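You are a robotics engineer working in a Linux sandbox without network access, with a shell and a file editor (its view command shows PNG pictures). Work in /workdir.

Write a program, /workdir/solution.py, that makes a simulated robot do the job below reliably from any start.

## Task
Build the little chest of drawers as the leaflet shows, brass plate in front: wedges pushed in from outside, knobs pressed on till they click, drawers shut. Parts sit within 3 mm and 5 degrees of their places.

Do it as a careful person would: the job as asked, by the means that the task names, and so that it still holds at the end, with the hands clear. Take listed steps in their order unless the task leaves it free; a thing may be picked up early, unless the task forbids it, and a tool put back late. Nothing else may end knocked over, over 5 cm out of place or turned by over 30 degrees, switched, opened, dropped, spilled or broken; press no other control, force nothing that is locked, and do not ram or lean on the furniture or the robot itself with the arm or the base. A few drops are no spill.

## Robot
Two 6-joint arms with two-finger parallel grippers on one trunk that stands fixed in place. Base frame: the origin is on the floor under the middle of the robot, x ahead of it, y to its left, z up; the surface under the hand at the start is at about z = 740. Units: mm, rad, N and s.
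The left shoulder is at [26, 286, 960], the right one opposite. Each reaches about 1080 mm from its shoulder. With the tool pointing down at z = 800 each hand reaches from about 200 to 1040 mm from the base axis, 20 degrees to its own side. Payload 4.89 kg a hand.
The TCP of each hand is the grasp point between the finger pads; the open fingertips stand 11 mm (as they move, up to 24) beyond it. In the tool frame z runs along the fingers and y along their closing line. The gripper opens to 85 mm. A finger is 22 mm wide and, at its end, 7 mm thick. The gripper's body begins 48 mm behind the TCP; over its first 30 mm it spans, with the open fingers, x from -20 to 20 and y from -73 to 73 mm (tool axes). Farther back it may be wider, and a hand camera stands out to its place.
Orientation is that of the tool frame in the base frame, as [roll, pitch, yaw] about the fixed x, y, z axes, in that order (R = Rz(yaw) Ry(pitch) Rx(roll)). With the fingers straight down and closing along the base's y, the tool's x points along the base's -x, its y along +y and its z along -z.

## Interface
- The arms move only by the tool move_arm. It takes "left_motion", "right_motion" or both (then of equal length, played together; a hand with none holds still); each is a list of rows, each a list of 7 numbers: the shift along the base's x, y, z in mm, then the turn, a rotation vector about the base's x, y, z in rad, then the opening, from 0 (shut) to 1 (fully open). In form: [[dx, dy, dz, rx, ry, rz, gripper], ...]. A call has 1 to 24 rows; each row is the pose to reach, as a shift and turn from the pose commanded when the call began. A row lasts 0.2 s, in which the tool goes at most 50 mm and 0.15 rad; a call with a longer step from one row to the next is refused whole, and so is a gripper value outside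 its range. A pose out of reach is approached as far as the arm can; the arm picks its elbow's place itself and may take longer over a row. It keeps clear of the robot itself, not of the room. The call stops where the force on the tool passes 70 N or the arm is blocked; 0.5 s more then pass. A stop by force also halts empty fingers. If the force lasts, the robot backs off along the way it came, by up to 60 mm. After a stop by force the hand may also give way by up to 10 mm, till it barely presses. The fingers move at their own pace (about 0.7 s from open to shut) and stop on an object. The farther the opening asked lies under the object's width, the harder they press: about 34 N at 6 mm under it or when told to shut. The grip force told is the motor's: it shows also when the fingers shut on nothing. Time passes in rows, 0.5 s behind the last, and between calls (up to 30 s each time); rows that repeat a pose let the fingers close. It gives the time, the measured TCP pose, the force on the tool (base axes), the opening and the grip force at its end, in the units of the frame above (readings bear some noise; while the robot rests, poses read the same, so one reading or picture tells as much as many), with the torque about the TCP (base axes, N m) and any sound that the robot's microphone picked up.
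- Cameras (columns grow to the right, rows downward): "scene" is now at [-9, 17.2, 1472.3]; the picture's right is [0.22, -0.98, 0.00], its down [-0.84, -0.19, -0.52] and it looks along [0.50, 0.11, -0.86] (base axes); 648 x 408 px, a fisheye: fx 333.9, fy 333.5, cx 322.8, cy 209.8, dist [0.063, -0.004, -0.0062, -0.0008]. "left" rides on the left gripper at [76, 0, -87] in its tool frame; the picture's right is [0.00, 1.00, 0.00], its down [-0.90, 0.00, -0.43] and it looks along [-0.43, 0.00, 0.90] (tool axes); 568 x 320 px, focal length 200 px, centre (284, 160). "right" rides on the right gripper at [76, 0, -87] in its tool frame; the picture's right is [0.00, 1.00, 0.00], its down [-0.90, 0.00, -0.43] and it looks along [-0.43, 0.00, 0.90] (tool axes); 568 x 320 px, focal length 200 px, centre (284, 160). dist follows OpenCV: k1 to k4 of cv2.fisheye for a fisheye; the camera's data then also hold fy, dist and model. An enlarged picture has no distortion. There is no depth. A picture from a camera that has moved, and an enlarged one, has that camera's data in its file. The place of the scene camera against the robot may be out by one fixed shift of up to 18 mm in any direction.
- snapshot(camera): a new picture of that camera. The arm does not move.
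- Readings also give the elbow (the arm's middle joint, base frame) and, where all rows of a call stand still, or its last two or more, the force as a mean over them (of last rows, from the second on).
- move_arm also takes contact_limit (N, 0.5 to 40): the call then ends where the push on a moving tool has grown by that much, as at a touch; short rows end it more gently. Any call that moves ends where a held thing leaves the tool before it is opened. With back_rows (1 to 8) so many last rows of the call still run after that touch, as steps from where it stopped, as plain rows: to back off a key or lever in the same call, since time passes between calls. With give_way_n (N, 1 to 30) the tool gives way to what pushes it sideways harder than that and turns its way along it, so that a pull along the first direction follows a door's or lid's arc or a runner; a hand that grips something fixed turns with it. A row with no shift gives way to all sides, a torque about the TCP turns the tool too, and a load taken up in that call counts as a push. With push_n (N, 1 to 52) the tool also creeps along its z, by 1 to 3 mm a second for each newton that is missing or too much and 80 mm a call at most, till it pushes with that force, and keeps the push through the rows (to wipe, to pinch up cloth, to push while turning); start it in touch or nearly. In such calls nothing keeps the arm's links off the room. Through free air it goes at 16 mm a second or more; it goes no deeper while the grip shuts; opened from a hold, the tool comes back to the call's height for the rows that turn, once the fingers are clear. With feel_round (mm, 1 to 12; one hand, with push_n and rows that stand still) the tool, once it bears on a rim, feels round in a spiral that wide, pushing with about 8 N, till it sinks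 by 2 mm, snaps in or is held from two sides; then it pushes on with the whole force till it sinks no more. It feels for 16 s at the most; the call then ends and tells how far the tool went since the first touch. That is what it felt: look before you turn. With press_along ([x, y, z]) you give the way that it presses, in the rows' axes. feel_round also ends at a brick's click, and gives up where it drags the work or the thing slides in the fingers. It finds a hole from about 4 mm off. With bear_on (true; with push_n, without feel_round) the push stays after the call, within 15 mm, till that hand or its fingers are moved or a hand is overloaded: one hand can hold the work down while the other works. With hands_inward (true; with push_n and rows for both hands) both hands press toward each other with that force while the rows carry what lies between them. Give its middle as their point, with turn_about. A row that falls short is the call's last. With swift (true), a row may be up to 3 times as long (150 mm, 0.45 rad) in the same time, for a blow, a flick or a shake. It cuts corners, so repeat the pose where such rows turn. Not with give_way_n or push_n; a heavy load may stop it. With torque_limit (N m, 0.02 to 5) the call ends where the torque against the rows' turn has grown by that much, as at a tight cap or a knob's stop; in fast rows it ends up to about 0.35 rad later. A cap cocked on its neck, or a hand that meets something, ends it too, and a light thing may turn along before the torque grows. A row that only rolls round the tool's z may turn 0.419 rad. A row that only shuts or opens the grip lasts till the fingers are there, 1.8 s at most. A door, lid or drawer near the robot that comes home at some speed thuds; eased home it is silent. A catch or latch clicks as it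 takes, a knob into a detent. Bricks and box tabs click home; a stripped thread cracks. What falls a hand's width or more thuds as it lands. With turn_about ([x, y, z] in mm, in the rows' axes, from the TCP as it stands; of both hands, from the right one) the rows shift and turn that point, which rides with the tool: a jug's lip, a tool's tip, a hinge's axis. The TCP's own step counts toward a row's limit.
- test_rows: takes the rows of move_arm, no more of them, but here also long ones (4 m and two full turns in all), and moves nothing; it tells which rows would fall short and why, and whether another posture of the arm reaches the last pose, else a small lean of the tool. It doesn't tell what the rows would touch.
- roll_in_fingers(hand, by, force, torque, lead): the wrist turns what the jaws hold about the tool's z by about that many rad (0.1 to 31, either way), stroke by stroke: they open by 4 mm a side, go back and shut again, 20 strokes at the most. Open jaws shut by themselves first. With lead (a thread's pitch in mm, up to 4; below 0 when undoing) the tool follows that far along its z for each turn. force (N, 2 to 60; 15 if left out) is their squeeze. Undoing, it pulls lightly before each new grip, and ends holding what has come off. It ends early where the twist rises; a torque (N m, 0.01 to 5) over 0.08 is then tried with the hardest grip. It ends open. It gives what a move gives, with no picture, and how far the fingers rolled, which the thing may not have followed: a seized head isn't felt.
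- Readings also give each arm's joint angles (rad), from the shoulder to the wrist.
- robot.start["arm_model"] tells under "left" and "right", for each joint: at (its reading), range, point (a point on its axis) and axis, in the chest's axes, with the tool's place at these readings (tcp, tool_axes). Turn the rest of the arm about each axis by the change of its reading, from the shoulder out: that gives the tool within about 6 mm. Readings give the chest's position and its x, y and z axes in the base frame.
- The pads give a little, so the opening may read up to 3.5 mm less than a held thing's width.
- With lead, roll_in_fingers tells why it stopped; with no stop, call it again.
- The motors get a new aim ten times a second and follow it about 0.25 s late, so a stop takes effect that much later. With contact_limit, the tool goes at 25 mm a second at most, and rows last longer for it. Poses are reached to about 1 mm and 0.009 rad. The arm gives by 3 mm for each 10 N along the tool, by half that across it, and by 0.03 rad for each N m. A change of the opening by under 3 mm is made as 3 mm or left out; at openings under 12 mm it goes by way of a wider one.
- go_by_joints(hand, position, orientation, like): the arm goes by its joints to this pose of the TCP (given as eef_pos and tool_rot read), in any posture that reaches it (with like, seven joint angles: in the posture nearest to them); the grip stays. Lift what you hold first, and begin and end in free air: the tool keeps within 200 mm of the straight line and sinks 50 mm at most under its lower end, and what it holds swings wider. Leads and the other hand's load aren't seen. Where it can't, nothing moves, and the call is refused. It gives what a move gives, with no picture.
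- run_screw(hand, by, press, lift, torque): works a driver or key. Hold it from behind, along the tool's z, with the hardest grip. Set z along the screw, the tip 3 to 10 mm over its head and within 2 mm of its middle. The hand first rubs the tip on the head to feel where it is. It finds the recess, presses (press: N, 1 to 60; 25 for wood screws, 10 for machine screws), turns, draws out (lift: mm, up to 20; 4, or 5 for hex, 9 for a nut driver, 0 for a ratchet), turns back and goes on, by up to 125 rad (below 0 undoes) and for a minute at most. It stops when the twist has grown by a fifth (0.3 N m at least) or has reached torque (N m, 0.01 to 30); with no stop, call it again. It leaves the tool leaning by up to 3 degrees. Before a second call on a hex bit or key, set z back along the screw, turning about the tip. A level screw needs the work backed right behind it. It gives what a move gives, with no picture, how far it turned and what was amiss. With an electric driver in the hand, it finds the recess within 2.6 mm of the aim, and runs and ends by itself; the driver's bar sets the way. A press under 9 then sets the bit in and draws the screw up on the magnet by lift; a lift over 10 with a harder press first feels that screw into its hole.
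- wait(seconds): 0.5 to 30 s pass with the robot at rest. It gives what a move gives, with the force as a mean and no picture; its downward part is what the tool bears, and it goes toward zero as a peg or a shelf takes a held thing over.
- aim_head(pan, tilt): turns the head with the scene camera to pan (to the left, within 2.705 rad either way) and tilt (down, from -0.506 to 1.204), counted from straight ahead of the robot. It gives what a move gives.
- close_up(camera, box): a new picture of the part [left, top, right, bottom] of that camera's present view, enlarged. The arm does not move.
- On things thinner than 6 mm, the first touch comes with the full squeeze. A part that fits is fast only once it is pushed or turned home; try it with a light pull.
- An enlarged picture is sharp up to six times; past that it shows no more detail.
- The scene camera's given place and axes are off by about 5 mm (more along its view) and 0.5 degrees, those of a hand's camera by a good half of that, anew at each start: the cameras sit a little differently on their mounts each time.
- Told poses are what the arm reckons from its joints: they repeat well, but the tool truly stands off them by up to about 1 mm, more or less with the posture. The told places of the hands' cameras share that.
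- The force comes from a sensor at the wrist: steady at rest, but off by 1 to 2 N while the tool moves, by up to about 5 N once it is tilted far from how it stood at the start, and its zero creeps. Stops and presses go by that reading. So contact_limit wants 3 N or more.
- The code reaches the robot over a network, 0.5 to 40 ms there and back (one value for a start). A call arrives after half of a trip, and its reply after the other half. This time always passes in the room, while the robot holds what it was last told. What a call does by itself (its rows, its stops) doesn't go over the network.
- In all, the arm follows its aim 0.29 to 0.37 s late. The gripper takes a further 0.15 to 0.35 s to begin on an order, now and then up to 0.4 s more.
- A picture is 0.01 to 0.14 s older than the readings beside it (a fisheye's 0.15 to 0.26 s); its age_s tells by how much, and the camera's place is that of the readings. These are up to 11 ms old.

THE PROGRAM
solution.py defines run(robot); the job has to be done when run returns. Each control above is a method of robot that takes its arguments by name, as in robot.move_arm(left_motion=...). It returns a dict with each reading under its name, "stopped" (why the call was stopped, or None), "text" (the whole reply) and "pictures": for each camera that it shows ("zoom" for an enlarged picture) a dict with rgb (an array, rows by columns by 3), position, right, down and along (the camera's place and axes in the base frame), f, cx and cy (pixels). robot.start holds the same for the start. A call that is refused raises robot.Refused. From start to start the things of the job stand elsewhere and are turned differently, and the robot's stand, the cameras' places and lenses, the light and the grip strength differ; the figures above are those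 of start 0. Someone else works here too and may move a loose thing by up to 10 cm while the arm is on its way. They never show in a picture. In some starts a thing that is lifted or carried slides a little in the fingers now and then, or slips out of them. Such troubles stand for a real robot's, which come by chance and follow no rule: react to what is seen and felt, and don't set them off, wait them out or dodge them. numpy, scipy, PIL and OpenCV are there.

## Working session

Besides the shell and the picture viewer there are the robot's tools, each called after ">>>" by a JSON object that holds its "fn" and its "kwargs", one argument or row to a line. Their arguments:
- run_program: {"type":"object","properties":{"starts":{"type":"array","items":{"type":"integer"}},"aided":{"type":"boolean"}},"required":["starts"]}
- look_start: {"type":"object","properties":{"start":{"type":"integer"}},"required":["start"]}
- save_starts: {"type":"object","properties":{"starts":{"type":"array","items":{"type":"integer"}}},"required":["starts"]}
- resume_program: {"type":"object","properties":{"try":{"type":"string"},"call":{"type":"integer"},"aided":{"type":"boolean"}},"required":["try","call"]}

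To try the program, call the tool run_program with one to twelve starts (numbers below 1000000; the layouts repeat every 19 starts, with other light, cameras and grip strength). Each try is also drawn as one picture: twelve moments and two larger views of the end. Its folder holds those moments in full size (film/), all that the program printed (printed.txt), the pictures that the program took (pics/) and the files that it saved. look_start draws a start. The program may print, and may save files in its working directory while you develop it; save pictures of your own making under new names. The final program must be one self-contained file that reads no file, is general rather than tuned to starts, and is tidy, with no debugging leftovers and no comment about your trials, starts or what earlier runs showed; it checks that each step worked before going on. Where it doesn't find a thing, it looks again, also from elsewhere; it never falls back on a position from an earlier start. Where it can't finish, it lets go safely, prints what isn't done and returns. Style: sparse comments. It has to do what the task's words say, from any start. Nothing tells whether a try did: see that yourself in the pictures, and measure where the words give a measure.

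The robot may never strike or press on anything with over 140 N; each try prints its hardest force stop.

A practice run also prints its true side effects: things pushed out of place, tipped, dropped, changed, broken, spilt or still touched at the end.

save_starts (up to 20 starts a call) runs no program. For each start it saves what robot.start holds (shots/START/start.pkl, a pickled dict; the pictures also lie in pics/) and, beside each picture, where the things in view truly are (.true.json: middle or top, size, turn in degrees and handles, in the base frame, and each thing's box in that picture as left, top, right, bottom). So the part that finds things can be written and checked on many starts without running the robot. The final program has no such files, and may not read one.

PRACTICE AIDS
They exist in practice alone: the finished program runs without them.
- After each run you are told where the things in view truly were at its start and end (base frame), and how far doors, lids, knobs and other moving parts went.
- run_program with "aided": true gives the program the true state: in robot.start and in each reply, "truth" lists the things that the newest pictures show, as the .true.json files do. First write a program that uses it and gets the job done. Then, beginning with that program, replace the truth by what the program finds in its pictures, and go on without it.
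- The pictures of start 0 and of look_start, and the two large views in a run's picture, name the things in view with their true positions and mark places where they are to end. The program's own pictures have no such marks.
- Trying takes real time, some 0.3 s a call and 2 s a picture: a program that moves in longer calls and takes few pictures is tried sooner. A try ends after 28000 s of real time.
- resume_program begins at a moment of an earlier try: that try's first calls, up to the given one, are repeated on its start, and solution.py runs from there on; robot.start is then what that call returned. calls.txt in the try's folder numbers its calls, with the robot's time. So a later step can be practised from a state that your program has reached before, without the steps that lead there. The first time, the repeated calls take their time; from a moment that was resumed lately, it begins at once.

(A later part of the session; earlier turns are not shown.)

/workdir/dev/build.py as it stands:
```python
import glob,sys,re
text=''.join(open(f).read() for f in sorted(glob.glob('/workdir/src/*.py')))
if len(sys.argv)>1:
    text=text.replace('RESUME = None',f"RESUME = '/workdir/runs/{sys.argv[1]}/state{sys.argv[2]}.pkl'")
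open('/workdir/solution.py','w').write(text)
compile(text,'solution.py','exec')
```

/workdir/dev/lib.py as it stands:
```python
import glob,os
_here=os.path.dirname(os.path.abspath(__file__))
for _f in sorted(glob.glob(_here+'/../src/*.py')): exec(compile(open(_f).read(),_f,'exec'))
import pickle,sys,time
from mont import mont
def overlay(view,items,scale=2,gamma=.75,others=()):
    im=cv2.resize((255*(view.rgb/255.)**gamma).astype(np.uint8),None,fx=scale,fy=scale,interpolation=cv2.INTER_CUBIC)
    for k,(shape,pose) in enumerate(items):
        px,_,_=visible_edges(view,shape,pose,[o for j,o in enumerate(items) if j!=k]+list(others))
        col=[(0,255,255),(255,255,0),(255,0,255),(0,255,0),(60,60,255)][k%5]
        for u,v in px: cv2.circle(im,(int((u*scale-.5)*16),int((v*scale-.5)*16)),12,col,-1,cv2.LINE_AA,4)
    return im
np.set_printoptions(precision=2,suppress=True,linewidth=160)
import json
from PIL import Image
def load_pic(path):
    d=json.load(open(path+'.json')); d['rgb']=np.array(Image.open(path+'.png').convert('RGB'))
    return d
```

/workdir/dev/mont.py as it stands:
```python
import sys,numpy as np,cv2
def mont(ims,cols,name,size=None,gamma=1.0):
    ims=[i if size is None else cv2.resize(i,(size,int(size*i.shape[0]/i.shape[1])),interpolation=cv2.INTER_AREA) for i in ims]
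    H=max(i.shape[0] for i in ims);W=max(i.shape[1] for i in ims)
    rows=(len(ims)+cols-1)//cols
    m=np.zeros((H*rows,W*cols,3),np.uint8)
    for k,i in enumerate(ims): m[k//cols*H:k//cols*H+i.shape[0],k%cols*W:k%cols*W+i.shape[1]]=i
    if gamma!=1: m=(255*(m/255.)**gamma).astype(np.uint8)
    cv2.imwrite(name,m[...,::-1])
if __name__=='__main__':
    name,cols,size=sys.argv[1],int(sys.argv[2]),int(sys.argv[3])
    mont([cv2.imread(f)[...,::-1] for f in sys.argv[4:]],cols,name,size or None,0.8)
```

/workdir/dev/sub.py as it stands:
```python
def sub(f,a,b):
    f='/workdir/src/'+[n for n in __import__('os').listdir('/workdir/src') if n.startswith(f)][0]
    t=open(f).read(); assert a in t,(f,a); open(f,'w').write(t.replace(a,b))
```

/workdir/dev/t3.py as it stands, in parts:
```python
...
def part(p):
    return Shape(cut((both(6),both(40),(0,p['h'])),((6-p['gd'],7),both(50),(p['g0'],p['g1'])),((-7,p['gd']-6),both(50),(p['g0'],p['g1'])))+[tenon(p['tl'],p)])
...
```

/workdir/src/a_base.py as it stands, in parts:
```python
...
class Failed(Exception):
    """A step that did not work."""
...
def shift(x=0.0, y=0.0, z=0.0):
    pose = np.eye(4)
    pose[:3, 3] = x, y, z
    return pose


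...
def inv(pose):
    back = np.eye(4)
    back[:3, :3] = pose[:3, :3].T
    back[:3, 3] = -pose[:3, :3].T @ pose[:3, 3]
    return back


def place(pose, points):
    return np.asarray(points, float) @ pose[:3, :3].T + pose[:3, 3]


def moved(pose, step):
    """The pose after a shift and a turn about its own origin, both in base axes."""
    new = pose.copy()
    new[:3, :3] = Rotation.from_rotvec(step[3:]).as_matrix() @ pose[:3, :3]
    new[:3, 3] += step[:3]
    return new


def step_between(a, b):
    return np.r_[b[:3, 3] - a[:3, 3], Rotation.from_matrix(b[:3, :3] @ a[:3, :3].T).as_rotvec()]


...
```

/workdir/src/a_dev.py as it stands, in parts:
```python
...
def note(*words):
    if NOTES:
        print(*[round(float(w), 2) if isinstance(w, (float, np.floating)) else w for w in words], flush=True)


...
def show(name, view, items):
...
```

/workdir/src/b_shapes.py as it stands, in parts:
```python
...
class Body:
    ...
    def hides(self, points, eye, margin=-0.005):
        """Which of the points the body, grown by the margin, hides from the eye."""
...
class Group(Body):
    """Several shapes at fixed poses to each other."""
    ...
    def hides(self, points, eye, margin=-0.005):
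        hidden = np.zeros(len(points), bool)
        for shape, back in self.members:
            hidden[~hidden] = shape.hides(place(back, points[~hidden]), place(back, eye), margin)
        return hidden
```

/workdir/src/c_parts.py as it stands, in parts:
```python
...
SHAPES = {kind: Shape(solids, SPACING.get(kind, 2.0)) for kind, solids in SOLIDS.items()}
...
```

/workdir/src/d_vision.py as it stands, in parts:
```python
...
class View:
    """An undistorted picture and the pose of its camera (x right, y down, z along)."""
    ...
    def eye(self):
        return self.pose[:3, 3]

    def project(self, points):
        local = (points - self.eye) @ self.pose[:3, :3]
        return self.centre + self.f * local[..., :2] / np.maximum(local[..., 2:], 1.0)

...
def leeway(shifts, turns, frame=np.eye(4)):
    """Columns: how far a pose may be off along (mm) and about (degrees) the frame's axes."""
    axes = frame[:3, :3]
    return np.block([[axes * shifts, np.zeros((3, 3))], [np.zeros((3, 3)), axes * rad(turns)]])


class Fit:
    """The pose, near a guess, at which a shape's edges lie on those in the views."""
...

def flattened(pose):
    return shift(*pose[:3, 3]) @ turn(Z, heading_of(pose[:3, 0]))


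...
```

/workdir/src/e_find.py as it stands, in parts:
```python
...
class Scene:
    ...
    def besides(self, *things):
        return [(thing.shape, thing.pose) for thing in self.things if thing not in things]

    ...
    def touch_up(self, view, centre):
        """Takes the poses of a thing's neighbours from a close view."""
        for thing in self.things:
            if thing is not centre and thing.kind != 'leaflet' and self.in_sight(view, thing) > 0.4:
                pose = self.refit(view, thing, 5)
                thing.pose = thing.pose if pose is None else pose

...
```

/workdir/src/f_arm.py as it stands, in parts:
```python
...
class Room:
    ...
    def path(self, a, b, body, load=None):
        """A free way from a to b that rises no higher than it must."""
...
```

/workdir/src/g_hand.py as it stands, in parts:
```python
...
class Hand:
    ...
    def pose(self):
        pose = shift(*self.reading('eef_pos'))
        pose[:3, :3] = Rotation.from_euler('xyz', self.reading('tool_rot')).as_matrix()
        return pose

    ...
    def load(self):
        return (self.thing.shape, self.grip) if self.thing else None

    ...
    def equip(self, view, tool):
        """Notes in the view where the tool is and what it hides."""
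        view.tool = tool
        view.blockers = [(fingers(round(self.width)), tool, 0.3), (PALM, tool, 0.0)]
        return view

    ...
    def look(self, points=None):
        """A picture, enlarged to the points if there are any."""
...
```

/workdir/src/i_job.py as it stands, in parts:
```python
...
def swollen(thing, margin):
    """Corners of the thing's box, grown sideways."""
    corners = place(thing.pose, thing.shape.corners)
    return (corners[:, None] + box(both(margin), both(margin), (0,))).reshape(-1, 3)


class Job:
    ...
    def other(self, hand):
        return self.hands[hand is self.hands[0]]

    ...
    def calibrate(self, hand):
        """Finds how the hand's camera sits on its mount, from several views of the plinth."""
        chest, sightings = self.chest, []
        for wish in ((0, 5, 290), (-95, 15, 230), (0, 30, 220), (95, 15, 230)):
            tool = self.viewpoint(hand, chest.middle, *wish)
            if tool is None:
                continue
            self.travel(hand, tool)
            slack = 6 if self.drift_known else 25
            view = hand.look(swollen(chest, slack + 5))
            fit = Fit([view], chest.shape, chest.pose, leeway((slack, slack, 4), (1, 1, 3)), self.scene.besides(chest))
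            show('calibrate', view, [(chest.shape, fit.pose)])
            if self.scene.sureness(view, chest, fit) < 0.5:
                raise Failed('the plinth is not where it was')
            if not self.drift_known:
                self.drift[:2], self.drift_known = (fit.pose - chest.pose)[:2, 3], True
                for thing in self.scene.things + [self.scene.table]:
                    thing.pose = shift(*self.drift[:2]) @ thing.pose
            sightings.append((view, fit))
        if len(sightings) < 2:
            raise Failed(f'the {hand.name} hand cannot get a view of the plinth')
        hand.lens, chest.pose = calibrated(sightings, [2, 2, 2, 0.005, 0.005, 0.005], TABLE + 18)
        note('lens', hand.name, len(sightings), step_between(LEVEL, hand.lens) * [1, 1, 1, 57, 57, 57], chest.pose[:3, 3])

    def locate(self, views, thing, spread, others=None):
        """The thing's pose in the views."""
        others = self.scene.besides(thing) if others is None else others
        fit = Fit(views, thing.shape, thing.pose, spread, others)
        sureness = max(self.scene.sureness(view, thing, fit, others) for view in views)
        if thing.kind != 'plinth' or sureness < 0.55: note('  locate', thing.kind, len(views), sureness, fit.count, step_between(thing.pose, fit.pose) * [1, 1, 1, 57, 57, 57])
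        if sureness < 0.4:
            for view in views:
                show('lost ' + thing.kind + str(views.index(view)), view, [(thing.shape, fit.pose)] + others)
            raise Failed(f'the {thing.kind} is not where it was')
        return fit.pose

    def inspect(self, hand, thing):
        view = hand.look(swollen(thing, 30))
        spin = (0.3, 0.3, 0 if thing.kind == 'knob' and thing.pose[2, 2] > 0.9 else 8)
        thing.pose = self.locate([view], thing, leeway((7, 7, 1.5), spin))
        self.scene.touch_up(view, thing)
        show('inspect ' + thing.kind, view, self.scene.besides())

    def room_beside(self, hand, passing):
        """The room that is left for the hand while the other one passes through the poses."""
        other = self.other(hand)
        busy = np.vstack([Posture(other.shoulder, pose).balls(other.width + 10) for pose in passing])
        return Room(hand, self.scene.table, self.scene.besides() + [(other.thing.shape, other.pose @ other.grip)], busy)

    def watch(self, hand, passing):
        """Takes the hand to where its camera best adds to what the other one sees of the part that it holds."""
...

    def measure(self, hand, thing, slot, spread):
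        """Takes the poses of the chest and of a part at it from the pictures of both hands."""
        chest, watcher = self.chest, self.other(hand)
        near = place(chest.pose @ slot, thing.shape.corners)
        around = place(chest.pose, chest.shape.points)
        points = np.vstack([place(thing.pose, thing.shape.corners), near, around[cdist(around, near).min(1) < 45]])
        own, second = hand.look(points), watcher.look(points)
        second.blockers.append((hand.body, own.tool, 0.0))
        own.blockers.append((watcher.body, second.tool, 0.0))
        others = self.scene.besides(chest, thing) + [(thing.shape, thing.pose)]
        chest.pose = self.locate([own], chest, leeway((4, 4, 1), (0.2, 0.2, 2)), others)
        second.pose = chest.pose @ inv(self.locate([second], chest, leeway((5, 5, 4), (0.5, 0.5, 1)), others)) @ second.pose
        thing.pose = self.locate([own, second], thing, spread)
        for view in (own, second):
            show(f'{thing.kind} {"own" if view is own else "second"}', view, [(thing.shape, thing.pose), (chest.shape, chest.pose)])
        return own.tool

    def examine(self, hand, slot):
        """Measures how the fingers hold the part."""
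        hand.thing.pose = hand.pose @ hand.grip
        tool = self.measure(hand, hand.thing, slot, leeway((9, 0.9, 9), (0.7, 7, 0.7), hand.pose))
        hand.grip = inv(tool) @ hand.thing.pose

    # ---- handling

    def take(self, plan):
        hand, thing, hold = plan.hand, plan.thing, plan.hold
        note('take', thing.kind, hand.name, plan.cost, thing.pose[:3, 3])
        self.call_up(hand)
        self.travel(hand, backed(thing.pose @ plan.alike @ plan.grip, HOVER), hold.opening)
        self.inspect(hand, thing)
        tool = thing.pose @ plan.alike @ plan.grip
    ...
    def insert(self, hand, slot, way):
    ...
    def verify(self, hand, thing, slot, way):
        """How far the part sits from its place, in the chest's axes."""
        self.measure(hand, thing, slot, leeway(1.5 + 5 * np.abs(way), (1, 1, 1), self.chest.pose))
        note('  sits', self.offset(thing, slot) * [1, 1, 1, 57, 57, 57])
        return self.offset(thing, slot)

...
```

>>> {"fn": "run_program", "kwargs": {
  "starts": [13,8]
}}

```text
start 13: the program ran to its end; ended at 344 s after 207 calls; force stops 0; side effects: chest top is still touched; picture: runs/012_start13/film.png
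truly, at the start (base frame, mm): chest plinth middle [618.0, 128.0, 749.0], turned 140.0 degrees; left chest side middle [891.0, 210.0, 813.0], turned -143.0 degrees; right chest side middle [796.0, 137.0, 813.0], turned -143.0 degrees; chest partition middle [843.0, 173.0, 796.0], turned -143.0 degrees; chest backboard middle [893.0, 108.0, 789.0], turned -143.0 degrees; chest shelf middle [335.0, -95.0, 744.0], turned 56.0 degrees; chest shelf middle [453.0, -179.0, 744.0], turned -134.0 degrees; chest cover board middle [805.0, 349.0, 757.0], turned -134.0 degrees; tusk wedge middle [741.0, -50.0, 747.0], turned -103.0 degrees; tusk wedge middle [672.0, -180.0, 747.0], turned 44.0 degrees; small drawer middle [498.0, 79.0, 758.0], turned -128.0 degrees; small drawer middle [382.0, 22.0, 758.0], turned -146.0 degrees; small drawer middle [595.0, -55.0, 758.0], turned -141.0 degrees; small drawer middle [483.0, -92.0, 758.0], turned -124.0 degrees; drawer knob middle [509.0, -228.0, 763.0], turned -127.0 degrees; drawer knob middle [539.0, -251.0, 763.0], turned -127.0 degrees
truly, at the end (base frame, mm): chest plinth middle [644.0, 139.0, 749.0], turned -72.0 degrees; left chest side middle [624.0, 200.0, 809.0], turned -71.0 degrees; right chest side middle [665.0, 79.0, 809.0], turned -72.0 degrees; chest partition middle [639.0, 137.0, 792.0], turned -71.0 degrees; chest backboard middle [681.0, 152.0, 797.0], turned 108.0 degrees; chest shelf middle [335.0, -95.0, 744.0], turned 56.0 degrees; chest shelf middle [453.0, -179.0, 744.0], turned -134.0 degrees; chest cover board middle [645.0, 139.0, 908.0], turned 109.0 degrees; tusk wedge middle [741.0, -50.0, 747.0], turned -103.0 degrees; tusk wedge middle [672.0, -180.0, 747.0], turned 44.0 degrees; small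 drawer middle [498.0, 79.0, 758.0], turned -128.0 degrees; small drawer middle [382.0, 22.0, 758.0], turned -146.0 degrees; small drawer middle [595.0, -55.0, 758.0], turned -141.0 degrees; small drawer middle [483.0, -92.0, 758.0], turned -124.0 degrees; drawer knob middle [509.0, -228.0, 763.0], turned -127.0 degrees; drawer knob middle [539.0, -251.0, 763.0], turned -127.0 degrees
0.06 -0.04  0.1   0.03]
  locate left side 2 0.75 668 [-0.22 -0.05 -0.08 -0.1  -0.06 -0.02]
  sits [ 0.21  0.04  0.09  0.02 -0.01 -0.02]
== call 95 clock 166.0 real 218: right side
take right side left 0.14 [795.59 136.38 761.7 ]
  locate right side 1 0.69 159 [-0.37  0.91  0.14 -0.    0.02  0.13]
  at grasp [0.14 0.3  0.11] [-0.4  0.2 -0.4]
  width 12.1 [-0.6  0.4 -0.4]
  watch 20 [ -1.     0.    45.   310.     0.43   0.74]
  locate right side 2 0.7 543 [ 0.35  0.18 -0.31 -0.02  0.1   0.19]
  entry [ 0.41  0.37 -0.7 ]
  left [0.32 0.18 0.1  0.   0.07 0.04] [0.8 0.3 4.2]
  locate right side 2 0.7 491 [ 0.08  0.33 -0.02  0.07  0.08  0.07]
  seen [-0.03 -0.09  0.03 -0.11  0.17  0.08]
  locate right side 2 0.7 583 [-0.44 -0.14 -0.03  0.03  0.02 -0.06]
  sits [-0.08 -0.03  0.1  -0.15  0.19  0.07]
== call 126 clock 211.8 real 282: partition
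take partition left 0.21 [842.72 174.08 761.21]
  locate partition 1 0.83 144 [ 0.09 -0.2   0.45 -0.02  0.02 -0.06]
  at grasp [-0.57 -0.08  0.23] [-0.4  0.6 -0.5]
  width 12.1 [-0.4  0.6 -0.4]
  watch 17 [ -1.03   0.    45.   310.     0.41   0.77]
  locate partition 2 0.73 391 [-0.33 -0.06 -0.02 -0.04  0.38  0.13]
  entry [ 0.05 -0.15  0.66]
  left [-0.1   0.42 -0.34  0.01 -0.05  0.3 ] [-1.4  0.4  3.2]
  locate partition 2 0.77 348 [ 0.    0.04 -0.07  0.01  0.03 -0.01]
  seen [ 0.08  0.17 -0.32  0.03 -0.09  0.27]
  locate partition 2 0.77 418 [-0.03  0.09  0.1  -0.03 -0.04  0.09]
  sits [ 0.02  0.12 -0.16  0.06 -0.11  0.33]
== call 157 clock 256.4 real 342: back
take back left 0.71 [892.42 109.34 749.18]
  locate back 1 0.81 128 [ 0.   -0.17  0.09  0.01 -0.03 -0.15]
  at grasp [-0.05  0.04  0.42] [-0.2  0.7  0.1]
  width 5.9 [-0.4  0.7  0.8]
  watch 29 [ -1.09  60.    45.   230.     0.41   0.67]
  locate back 2 0.67 296 [0.3  0.28 0.37 1.24 0.25 0.33]
  entry [ 0.35  0.47 -0.44]
  left [0.14 0.63 0.75 0.27 0.36 0.02] [-1.6 -0.5  4.4]
  locate back 2 0.83 67 [-0.49  1.55 -0.19  0.42  0.14 -0.17]
  seen [-1.3   0.39  0.27  0.19  0.76 -0.2 ]
  locate back 2 0.84 137 [ 0.25 -0.37 -0.33 -0.09 -0.    0.08]
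  sits [-0.88  0.24 -0.04  0.13  0.7  -0.06]
== call 187 clock 306.4 real 411: cover
take cover left 0.09 [803.31 349.37 740.11]
  locate cover 1 0.72 354 [ 1.75 -0.34 -0.36  0.07  0.03  0.02]
  at grasp [-0.28 -0.58  0.02] [-0.7  0.3  0.7]
  width 16.1 [-1.2  0.8  0.3]
  watch 23 [ -1.56 100.    45.   230.     0.23   0.78]
  locate plinth 1 0.37 69 [-0.62  0.26  0.02 -0.01  0.01 -0.05]
Not done: the plinth is not where it was

start 8: the program ran to its end; ended at 71 s after 34 calls; force stops 0; side effects: none; picture: runs/012_start8/film.png
truly, at the start (base frame, mm): chest plinth middle [659.0, 116.0, 749.0], turned -135.0 degrees; left chest side middle [943.0, 275.0, 813.0], turned -136.0 degrees; right chest side middle [857.0, 192.0, 813.0], turned -136.0 degrees; chest partition middle [900.0, 233.0, 796.0], turned -136.0 degrees; chest backboard middle [957.0, 174.0, 789.0], turned -136.0 degrees; chest shelf middle [308.0, -78.0, 744.0], turned 134.0 degrees; chest shelf middle [424.0, -157.0, 744.0], turned -130.0 degrees; chest cover board middle [759.0, 338.0, 757.0], turned -143.0 degrees; tusk wedge middle [683.0, -7.0, 747.0], turned 138.0 degrees; tusk wedge middle [610.0, -161.0, 747.0], turned -163.0 degrees; small drawer middle [477.0, 110.0, 758.0], turned -134.0 degrees; small drawer middle [425.0, -19.0, 758.0], turned -153.0 degrees; small drawer middle [539.0, -1.0, 758.0], turned -115.0 degrees; small drawer middle [510.0, -106.0, 758.0], turned -125.0 degrees; drawer knob middle [509.0, -210.0, 763.0], turned -144.0 degrees; drawer knob middle [531.0, -241.0, 763.0], turned -144.0 degrees
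truly, at the end (base frame, mm): chest plinth middle [659.0, 116.0, 749.0], turned -135.0 degrees; left chest side middle [943.0, 275.0, 813.0], turned -136.0 degrees; right chest side middle [857.0, 192.0, 813.0], turned -136.0 degrees; chest partition middle [900.0, 233.0, 796.0], turned -136.0 degrees; chest backboard middle [957.0, 174.0, 789.0], turned -136.0 degrees; chest shelf middle [308.0, -78.0, 744.0], turned 134.0 degrees; chest shelf middle [424.0, -157.0, 744.0], turned -130.0 degrees; chest cover board middle [759.0, 338.0, 757.0], turned -143.0 degrees; tusk wedge middle [683.0, -7.0, 747.0], turned 138.0 degrees; tusk wedge middle [610.0, -161.0, 747.0], turned -163.0 degrees; small drawer middle [477.0, 110.0, 758.0], turned -134.0 degrees; small drawer middle [425.0, -19.0, 758.0], turned -153.0 degrees; small drawer middle [539.0, -1.0, 758.0], turned -115.0 degrees; small drawer middle [510.0, -106.0, 758.0], turned -125.0 degrees; drawer knob middle [509.0, -210.0, 763.0], turned -144.0 degrees; drawer knob middle [531.0, -241.0, 763.0], turned -144.0 degrees
missing {}
lens left 4 [ 2.96  0.33 -4.23 -0.22 -0.11 -0.17] [659.57 116.37 757.96]
Not done: the plinth is not where it was
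```

```bash
cd /workdir && python3 - <<'E'
import sys,re; sys.path.insert(0,'dev')
from sub import sub
sub('d_','''def flattened(pose):''','''def reconciled(fits, guesses, spreads, discord):
    """Poses of things that best explain their fits, keyed by (view, thing), in two views.

    All that view 1 shows may be off by one step within the discord. The poses are keyed like the fits."""
    links = {}
    for view, thing in itertools.product((0, 1), range(len(guesses))):
        lever = np.eye(6)
        lever[:3, 3:] = np.cross(guesses[thing][:3, 3] - guesses[0][:3, 3], np.eye(3))
        links[view, thing] = np.hstack([spread * (i == thing) for i, spread in enumerate(spreads)] + [view * lever @ discord])
    normal = 4 * np.eye(6 * len(guesses) + 6) + sum(links[key].T @ fit.information @ links[key] for key, fit in fits.items())
    pull = sum(links[key].T @ fit.information @ step_between(guesses[key[1]], fit.pose) for key, fit in fits.items())
    change = np.linalg.solve(normal, pull)
    return {key: moved(guesses[key[1]], link @ change) for key, link in links.items()}


def flattened(pose):''')
t=open('src/i_job.py').read()
a,b=t.index("    def locate(self"),t.index("    def room_beside(")
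t=t[:a]+'''    def inspect(self, hand, thing):
        view = hand.look(swollen(thing, 30))
        spin = (0.3, 0.3, 0 if thing.kind == 'knob' and thing.pose[2, 2] > 0.9 else 8)
        fit = Fit([view], thing.shape, thing.pose, leeway((7, 7, 1.5), spin), self.scene.besides(thing))
        sureness = self.scene.sureness(view, thing, fit)
        note('  inspect', thing.kind, sureness, fit.count, step_between(thing.pose, fit.pose) * [1, 1, 1, 57, 57, 57])
        if sureness < 0.4:
            show('lost ' + thing.kind, view, self.scene.besides())
            raise Failed(f'the {thing.kind} is not where it was')
        thing.pose = fit.pose
        self.scene.touch_up(view, thing)
        show('inspect ' + thing.kind, view, self.scene.besides())

'''+t[b:]
a,b=t.index("    def measure(self"),t.index("    # ---- handling")
t=t[:a]+'''    def measure(self, hand, thing, slot, shifts, turns, frame):
        """Takes the poses of the chest and of a part at it from the pictures of both hands."""
        chest, watcher = self.chest, self.other(hand)
        near = place(chest.pose @ slot, thing.shape.corners)
        around = place(chest.pose, chest.shape.points)
        points = np.vstack([place(thing.pose, thing.shape.corners), near, around[cdist(around, near).min(1) < 45]])
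        views = hand.look(points), watcher.look(points)
        views[0].blockers.append((watcher.body, watcher.pose, 0.0))
        views[1].blockers.append((hand.body, hand.pose, 0.0))
        pair, rest, fits = (thing, chest), self.scene.besides(thing, chest), {}
        guesses, close = [thing.pose, chest.pose], leeway((3, 3, 3), (1, 1, 1))
        for i, wide in ((1, leeway((6, 6, 3), (0.5, 0.5, 2))), (0, leeway(np.maximum(shifts, 3), np.maximum(turns, 1), frame))):
            others = rest + [(pair[1 - i].shape, pair[1 - i].pose)]
            for k in (1, 0):
                fit = Fit([views[k]], pair[i].shape, pair[i].pose, close if (1, i) in fits else wide, others)
                fit.sure = self.scene.sureness(views[k], pair[i], fit, others)
                if fit.count >= 25 and fit.sure > 0.45:
                    fits[k, i], pair[i].pose = fit, fit.pose
                else:
                    note('   unsure', pair[i].kind, k, fit.count, fit.sure)
            if (0, i) not in fits and (1, i) not in fits:
                for k in (0, 1): show(f'lost {pair[i].kind} {k}', views[k], [(one.shape, one.pose) for one in pair])
                raise Failed(f'the {pair[i].kind} is not where it was')
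        spreads = [leeway(shifts, turns, frame), leeway((6, 6, 1), (0.2, 0.2, 2))]
        poses = reconciled(fits, guesses, spreads, leeway((3, 3, 3), (0.4, 0.4, 0.4)))
        sure = [round(float(fit.sure), 2) for fit in fits.values()]
        fits = {(k, i): Fit([views[k]], pair[i].shape, poses[k, i], close, rest + [(pair[1 - i].shape, poses[k, 1 - i])], search=False)
                for k, i in fits}
        poses = reconciled(fits, guesses, spreads, leeway((3, 3, 3), (0.4, 0.4, 0.4)))
        thing.pose, chest.pose = poses[0, 0], poses[0, 1]
        note('  measure', sure, [fit.count for fit in fits.values()], np.array([step_between(guesses[0], thing.pose) * [1, 1, 1, 57, 57, 57]]).round(1)[0],
             step_between(guesses[1], chest.pose)[:3].round(1), step_between(poses[0, 0], poses[1, 0])[:3].round(1))
        for k in (0, 1): show(f'{thing.kind} {k}', views[k], [(pair[i].shape, poses[k, i]) for i in (0, 1)])

    def examine(self, hand, slot):
        """Measures how the fingers hold the part."""
        self.link.rest()
        hand.thing.pose = hand.pose @ hand.grip
        self.measure(hand, hand.thing, slot, (9, 1, 9), (0.8, 7, 0.8), hand.pose)
        hand.grip = inv(hand.pose) @ hand.thing.pose

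'''+t[b:]
open('src/i_job.py','w').write(t)
sub('i_',"leeway(1.5 + 5 * np.abs(way), (1, 1, 1), self.chest.pose))","1.5 + 5 * np.abs(way), (1, 1, 1), self.chest.pose)")
sub('i_',"slack = 6 if self.drift_known else 25","slack = 10 if self.drift_known else 28")
sub('i_',"leeway((slack, slack, 4), (1, 1, 3))","leeway((slack, slack, 10), (1, 1, 3))")
sub('i_',"[2, 2, 2, 0.005,","[2.5, 2.5, 5, 0.005,")
sub('g_',"""        \"\"\"Notes in the view where the tool is and what it hides.\"\"\"
        view.tool = tool
""","""        \"\"\"Notes in the view what the hand itself hides.\"\"\"
""")
E
python3 - <<'E'
import numpy as np
r=np.array([1.,2,3]); w=np.array([.3,-.2,.5])
print(np.cross(r,np.eye(3))@w, np.cross(w,r))
E
python3 dev/build.py 012_start13 187
```

```text
[-1.6 -0.4  0.8] [-1.6 -0.4  0.8]
```

>>> {"fn": "resume_program", "kwargs": {
  "try": "runs/012_start13",
  "call": 187
}}

```text
start 13: the program ran to its end; ended at 435 s after 90 calls; force stops 0; side effects: chest wedge0 is still touched; picture: runs/013_start13/film.png
truly, at the start (base frame, mm): chest plinth middle [618.0, 128.0, 749.0], turned 140.0 degrees; left chest side middle [891.0, 210.0, 813.0], turned -143.0 degrees; right chest side middle [796.0, 137.0, 813.0], turned -143.0 degrees; chest partition middle [843.0, 173.0, 796.0], turned -143.0 degrees; chest backboard middle [893.0, 108.0, 789.0], turned -143.0 degrees; chest shelf middle [335.0, -95.0, 744.0], turned 56.0 degrees; chest shelf middle [453.0, -179.0, 744.0], turned -134.0 degrees; chest cover board middle [805.0, 349.0, 757.0], turned -134.0 degrees; tusk wedge middle [741.0, -50.0, 747.0], turned -103.0 degrees; tusk wedge middle [672.0, -180.0, 747.0], turned 44.0 degrees; small drawer middle [498.0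, 79.0, 758.0], turned -128.0 degrees; small drawer middle [382.0, 22.0, 758.0], turned -146.0 degrees; small drawer middle [595.0, -55.0, 758.0], turned -141.0 degrees; small drawer middle [483.0, -92.0, 758.0], turned -124.0 degrees; drawer knob middle [509.0, -228.0, 763.0], turned -127.0 degrees; drawer knob middle [539.0, -251.0, 763.0], turned -127.0 degrees
truly, at the end (base frame, mm): chest plinth middle [648.0, 137.0, 749.0], turned -71.0 degrees; left chest side middle [627.0, 199.0, 809.0], turned -71.0 degrees; right chest side middle [668.0, 78.0, 809.0], turned -72.0 degrees; chest partition middle [642.0, 135.0, 792.0], turned -71.0 degrees; chest backboard middle [684.0, 150.0, 797.0], turned 109.0 degrees; chest shelf middle [335.0, -95.0, 744.0], turned 56.0 degrees; chest shelf middle [453.0, -179.0, 744.0], turned -134.0 degrees; chest cover board middle [647.0, 139.0, 857.0], turned 109.0 degrees; tusk wedge middle [623.0, 208.0, 860.0], turned -71.0 degrees; tusk wedge middle [672.0, -180.0, 747.0], turned 44.0 degrees; small drawer middle [498.0, 79.0, 758.0], turned -128.0 degrees; small drawer middle [382.0, 22.0, 758.0], turned -146.0 degrees; small drawer middle [595.0, -55.0, 758.0], turned -141.0 degrees; small drawer middle [483.0, -92.0, 758.0], turned -124.0 degrees; drawer knob middle [509.0, -228.0, 763.0], turned -127.0 degrees; drawer knob middle [539.0, -251.0, 763.0], turned -127.0 degrees
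.58] [-7.4 -2.9 32.3] 20.0
  entry [-0.02  0.26 -0.39]
   probe [-3.95  0.09 -0.43] [ 0.4  -0.66 -2.  ] [-0.2  -6.35 31.68]
   probe [-2.81  0.34  0.17] [-0.17 -1.73 -1.1 ] [ 0.09 -6.13 31.88]
   probe [-0.69  0.35 -0.23] [ 1.41 -1.12 -1.01] [-0.01 -5.79 31.68]
   probe [0.17 0.38 0.17] [ 0.55 -2.4  -1.11] [-0.07 -5.97 31.58]
   probe [2.03 0.27 0.07] [-1.78 -1.18 -1.5 ] [-0.29 -5.69 31.88]
   probe [2.51 0.42 0.07] [-4.47 -1.   -1.7 ] [ 1.32 -6.24 32.18]
   probe [3.04 0.45 0.17] [-5.57 -0.84 -1.4 ] [ 3.21 -7.2  31.97]
   probe [3.61 0.25 0.07] [-8.57 -0.02 -1.39] [ 4.25 -7.24 32.27]
   probe [4.69 0.62 0.27] [-11.54  -0.39   1.61] [ 5.86 -7.16 32.37]
   probe [5.23 0.65 0.27] [-15.83  -2.09   1.91] [ 6.69 -6.92 32.27]
   probe [5.39 0.81 0.57] [-18.23  -2.01   1.72] [ 7.19 -6.98 32.17]
   probe [5.8  0.77 0.66] [-20.76  -1.99   1.52] [ 8.02 -7.05 32.67]
   probe [6.43 0.77 0.56] [-24.07  -4.24   1.62] [ 9.32 -6.65 32.37]
   probe [7.03 0.98 0.56] [-26.68  -3.24   1.82] [10.8  -6.32 32.47]
   probe [7.7  1.07 0.66] [-28.58  -2.91   1.63] [12.67 -6.11 32.67]
   probe [8.24 1.1  0.76] [-29.78  -3.34   1.83] [13.87 -5.99 32.17]
   probe [9.34 1.25 0.66] [-32.56  -2.18   1.73] [16.03 -5.88 32.26]
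   probe [9.38 1.34 0.56] [-28.58  -3.22   1.63] [16.12 -5.6  32.06]
   probe [9.38 1.34 0.46] [-24.65  -1.92   1.32] [16.12 -5.6  31.96]
   probe [8.97 1.38 0.36] [-19.42  -0.23   0.82] [15.11 -5.47 32.37]
   probe [8.84 1.32 0.26] [-15.97  -0.66   0.72] [14.86 -5.27 32.07]
   probe [7.89 1.33 0.16] [-14.5   -1.59   0.61] [13.5  -5.23 31.87]
   probe [7.48 1.36 0.06] [-13.49   1.02   0.32] [11.83 -4.87 31.97]
   probe [ 6.94  1.33 -0.03] [-10.08   1.13  -0.18] [11.1  -4.83 31.77]
   probe [ 6.37  1.21 -0.03] [-6.82  1.39 -2.69] [10.28 -5.08 31.87]
   probe [ 6.02  1.12 -0.03] [-3.79  0.67 -2.49] [ 9.61 -4.85 31.87]
   probe [ 4.91  0.97 -0.23] [-1.82  1.79 -2.19] [ 8.22 -4.9  31.98]
   probe [ 4.12  0.82 -0.03] [ 0.92  0.85 -1.9 ] [ 6.26 -4.44 31.68]
   probe [ 3.4   0.86 -0.13] [ 3.55  0.8  -2.5 ] [ 4.78 -4.78 31.88]
   probe [ 2.1   0.77 -0.33] [ 3.92  0.04 -2.2 ] [ 4.31 -4.3  31.88]
   probe [0.55 0.88 0.07] [ 3.48 -0.02 -2.1 ] [ 3.96 -4.39 31.68]
   probe [-1.6   1.09 -0.03] [ 3.32 -0.18 -2.3 ] [ 3.74 -4.42 31.88]
   probe [-2.99  1.03  0.28] [ 3.85 -0.15 -2.21] [ 3.86 -4.36 31.58]
   probe [-4.57  0.73  0.18] [ 2.87 -0.88 -0.51] [ 3.77 -4.33 31.78]
  left [-4.51  1.01  0.62  0.44 -0.13  0.17] [ 1.6 -0.6 -0.4]
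Not done: the right hand was stopped: it fell short
```

```bash
cd /workdir && grep -v probe runs/013_start13/printed.txt | cut -c1-170; cat runs/013_start13/calls.txt | tail -4; ls runs/013_start13/ runs/013_start13/seen
```

```text
== call 187 clock 306.4 real 350: cover
take cover left 0.09 [803.31 349.37 740.11]
  inspect cover 0.74 354 [ 1.37 -0.15 -0.18  0.07  0.02  0.02]
  at grasp [ 0.21 -0.27  0.44] [-0.8  0.3  0.3]
  width 16.1 [-0.4  0.   0.4]
  watch 23 [ -1.57 100.    45.   230.     0.23   0.78]
  measure [0.76, 0.63, 0.83, 0.8] [315, 61, 295, 244] [-0.2 -0.1  0.2  0.3  0.2  0.2] [-0.4 -0.2 -0.2] [-0.1  0.7 -0.2]
  entry [-0.08 -0.09  0.04]
  left [ 0.07  0.14  0.64  0.02 -0.09  0.06] [-1.9  0.8  3.3]
  measure [0.76, 0.73, 0.78, 0.74] [152, 115, 296, 191] [-0.   0.2 -0.2  0.1  0.   0. ] [-0.1 -0.3  0.7] [ 0.2  0.4 -0.4]
  seen [-0.33  0.34 -0.24  0.07  0.07  0.01]
  measure [0.77, 0.72, 0.76, 0.71] [211, 178, 360, 239] [ 0.2 -0.1 -0.1 -0.1  0.   0. ] [ 0.2 -0.  -0.1] [ 0.   0.5 -0.2]
  sits [-0.27  0.34 -0.23  0.05  0.03  0.03]
== call 217 clock 355.8 real 418: wedge
take wedge left 0.93 [741.83 -51.39 739.65]
  inspect wedge 0.61 231 [-1.07  1.    0.28  0.06  0.    0.32]
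  at grasp [-0.26 -0.9  -0.05] [-0.8  0.6  0.2]
  width 13.9 [-0.2 -0.2 -0.2]
  watch 18 [ -0.95  60.    45.   310.     0.47   0.66]
  measure [0.65, 0.8, 0.59, 0.66] [265, 155, 183, 159] [-0.2  0.7 -0.4  1.9  0.6  0.3] [0.6 0.6 0.4] [-0.1 -0.4 -0.9]
  steady [-0.12 -0.09 -1.58] [-7.4 -2.9 32.3] 20.0
  entry [-0.02  0.26 -0.39]
  left [-4.51  1.01  0.62  0.44 -0.13  0.17] [ 1.6 -0.6 -0.4]
Not done: the right hand was stopped: it fell short
274 431.4 s move_arm
275 432.3 s move_arm
276 433.2 s move_arm
277 434.9 s move_arm
runs/013_start13/:
calls.txt
film
film.png
pics
printed.txt
seen
solution.py
start.pkl
state187.pkl
state217.pkl

runs/013_start13/seen:
0193_inspect_cover.jpg
0206_cover_0.jpg
0206_cover_1.jpg
0212_cover_0.jpg
0212_cover_1.jpg
0217_cover_0.jpg
0217_cover_1.jpg
0221_inspect_wedge.jpg
0234_wedge_0.jpg
0234_wedge_1.jpg
```

```bash
cd /workdir && ls pics | tr '\n' ' '; ls runs | tr '\n' ' '; cd runs/013_start13/seen;  python3 /workdir/dev/mont.py /workdir/pics/m.png 2 900 0234* 0221*
```

```text
back.png cls.png det.png drawer.png knob.png lay_a.png lay_b.png m.png m1.png m2.png m3.png part.png shelf.png side.png sites.png st10.png wedge.png 002_start3 003_start3 004_start0 005_start0 006_start0 006_start1 006_start2 006_start3 006_start4 006_start5 006_start6 006_start7 006_start8 006_start9 007_start10 007_start11 007_start12 007_start13 007_start14 007_start15 007_start16 007_start17 007_start18 008_start3 009_start13 009_start8 010_start13 010_start8 011_start13 011_start8 012_start13 012_start8 013_start13 
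```

View /workdir/pics/m.png

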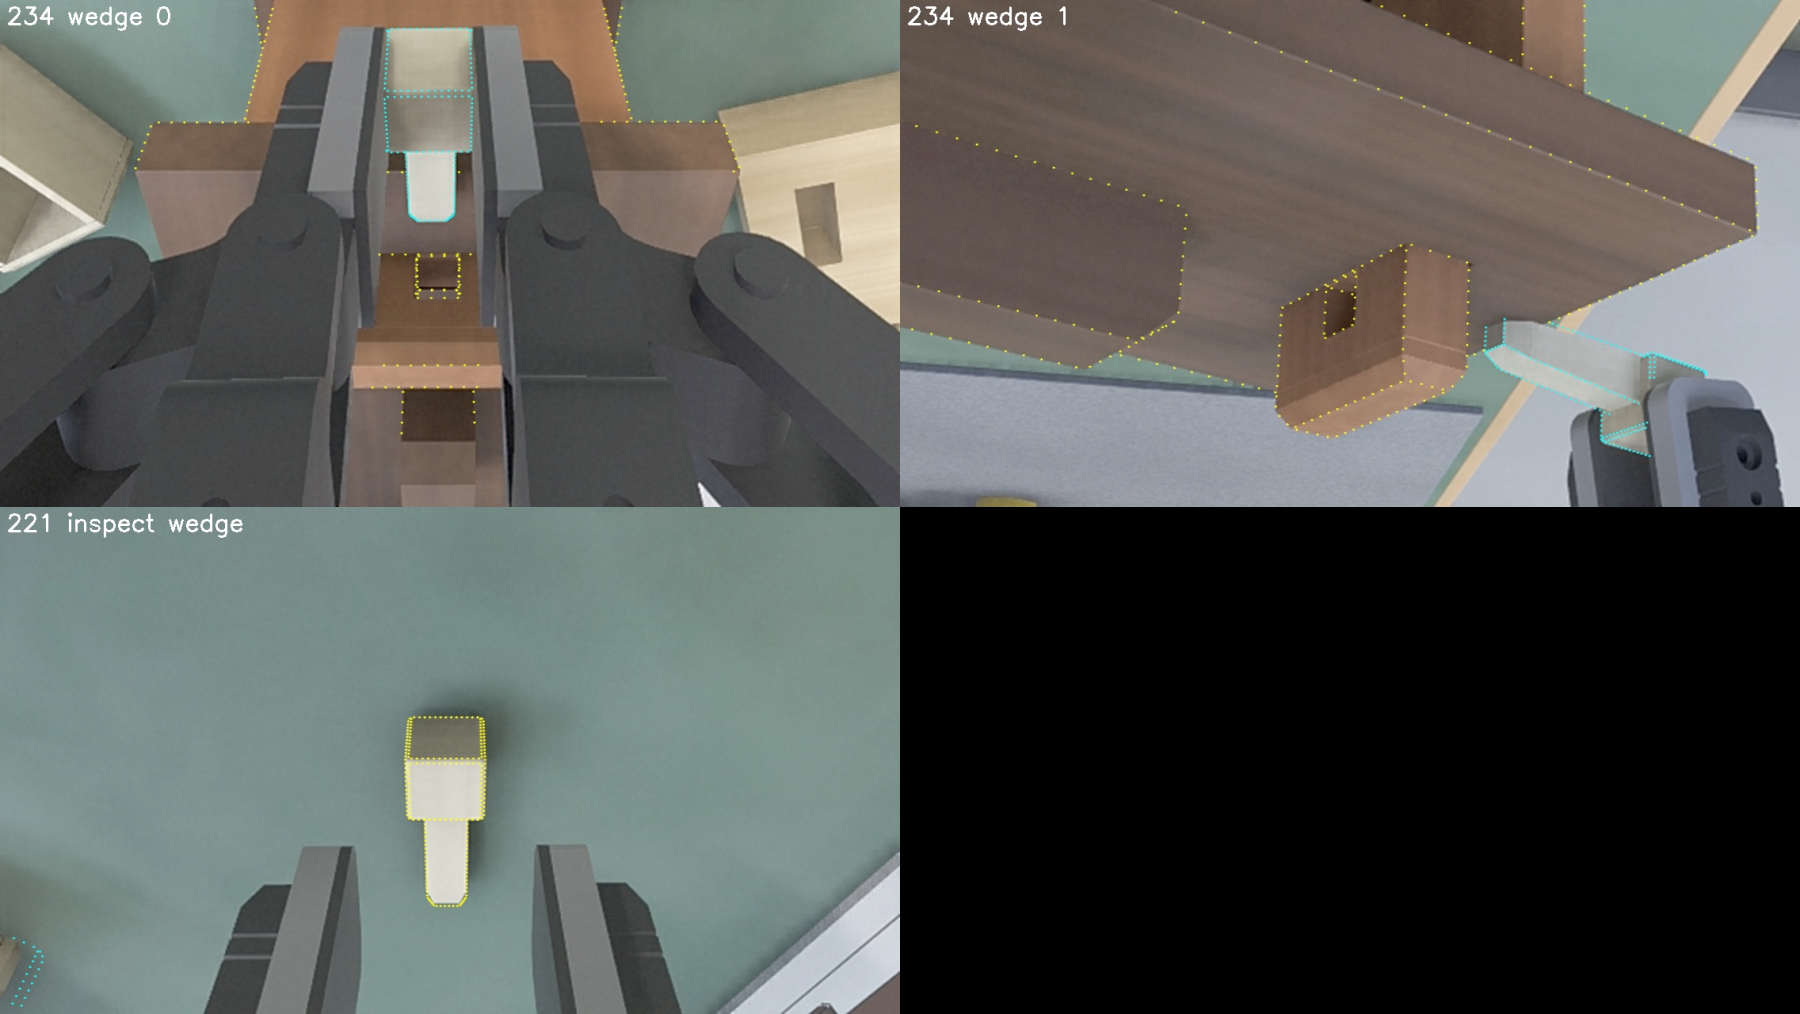

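```bash
cd /workdir && cat > dev/t13.py <<'E'
from lib import *
import glob
ims=[]
for run,stn in (('011_start13',168),('013_start13',217)):
    st=pickle.load(open(f'runs/{run}/state{stn}.pkl','rb'))
    chest=[p for k,p in st['things'] if k=='plinth'][0]
    G=Group([(SHAPES[k],p) for k,p in st['built']])
    v=View(load_pic(sorted(glob.glob(f'runs/{run}/pics/*zoom.png'))[-1][:-4]),st['hands'][1]['lens'])
    c=Fit([v],G,chest,leeway((4,4,3),(.3,.3,1)))
    g=c.pose@shift(-110,0,94.4)
    f=Fit([v],SHAPES['wedge'],g,leeway((4,1,3),(.5,.01,.5),chest))
    print(v.f,c.match,f.match,step_between(g,f.pose))
    for pose,o,y in ((f.pose,(0,0,0),-4),):
        s=24; xs=np.arange(-24,26,1/s); zs=np.arange(16,-3,-1/s)
        P=place(pose,np.stack(np.broadcast_arrays(xs[None],y,zs[:,None]),-1))
        uv=(v.project(P)-.5).astype(np.float32)
        im=cv2.remap(v.rgb,uv[...,0],uv[...,1],cv2.INTER_CUBIC)
        for x in range(-24,26,2):
            for z in range(-2,16,1): cv2.circle(im,(int((x+24)*s),int((16-z)*s)),1+(x==0 or z==0),(255,0,0),-1)
        ims.append(im)
mont(ims,1,'pics/m.png',gamma=.8)
E
python3 dev/t13.py
```

```text
818.7 0.49001555142655245 0.2895001054921315 [ 0.02  0.16 -0.45  0.   -0.   -0.  ]
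1104.8 0.642675733156497 0.34363829718700245 [-0.47  0.66 -0.3   0.   -0.   -0.  ]
```

View /workdir/pics/m.png

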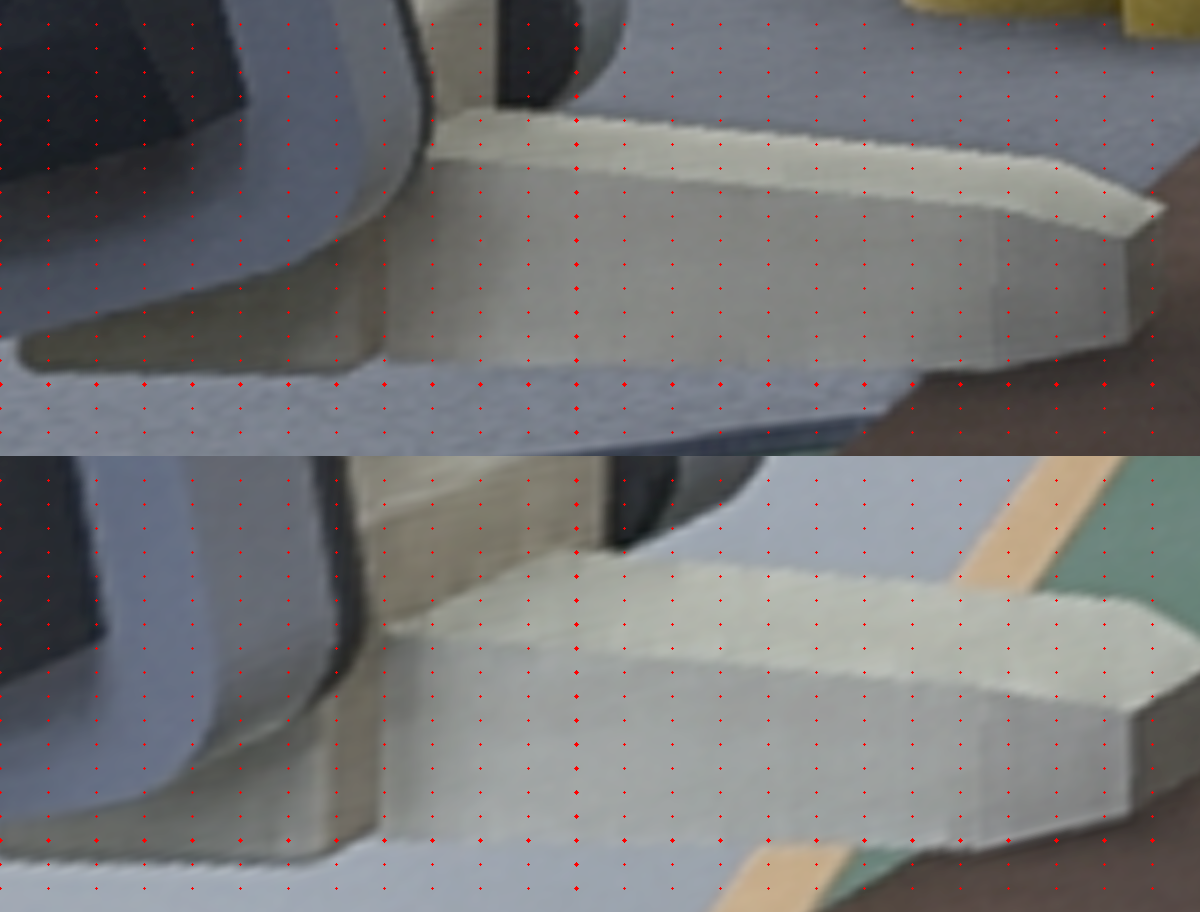

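View /workdir/pics/st10.png

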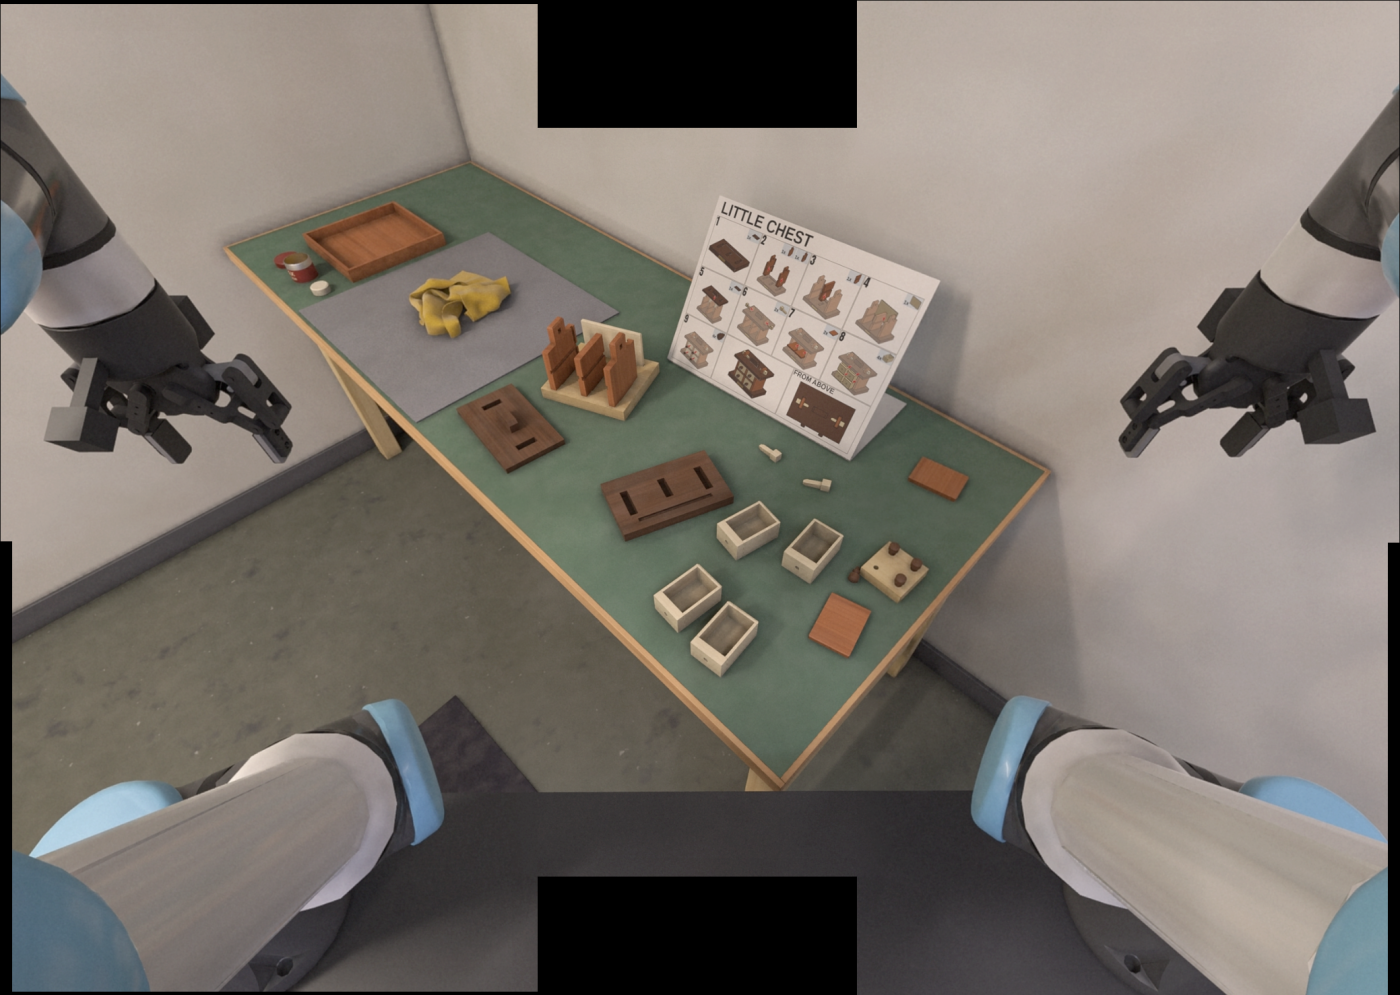

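```bash
cd /workdir && ls runs/002_start3/pics runs/003_start3/pics | tr '\n' ' '; python3 dev/mont.py pics/m.png 5 380 $(ls runs/002_start3/pics/*zoom.png runs/003_start3/pics/*zoom.png | head -30)
```

```text
runs/002_start3/pics: 000_left.json 000_left.png 000_right.json 000_right.png 000_scene.json 000_scene.png 003_scene.json 003_scene.png  runs/003_start3/pics: 000_left.json 000_left.png 000_right.json 000_right.png 000_scene.json 000_scene.png 003_zoom.json 003_zoom.png 004_zoom.json 004_zoom.png 005_zoom.json 005_zoom.png 006_zoom.json 006_zoom.png 007_zoom.json 007_zoom.png 008_zoom.json 008_zoom.png 010_zoom.json 010_zoom.png 011_zoom.json 011_zoom.png ls: cannot access 'runs/002_start3/pics/*zoom.png': No such file or directory
```

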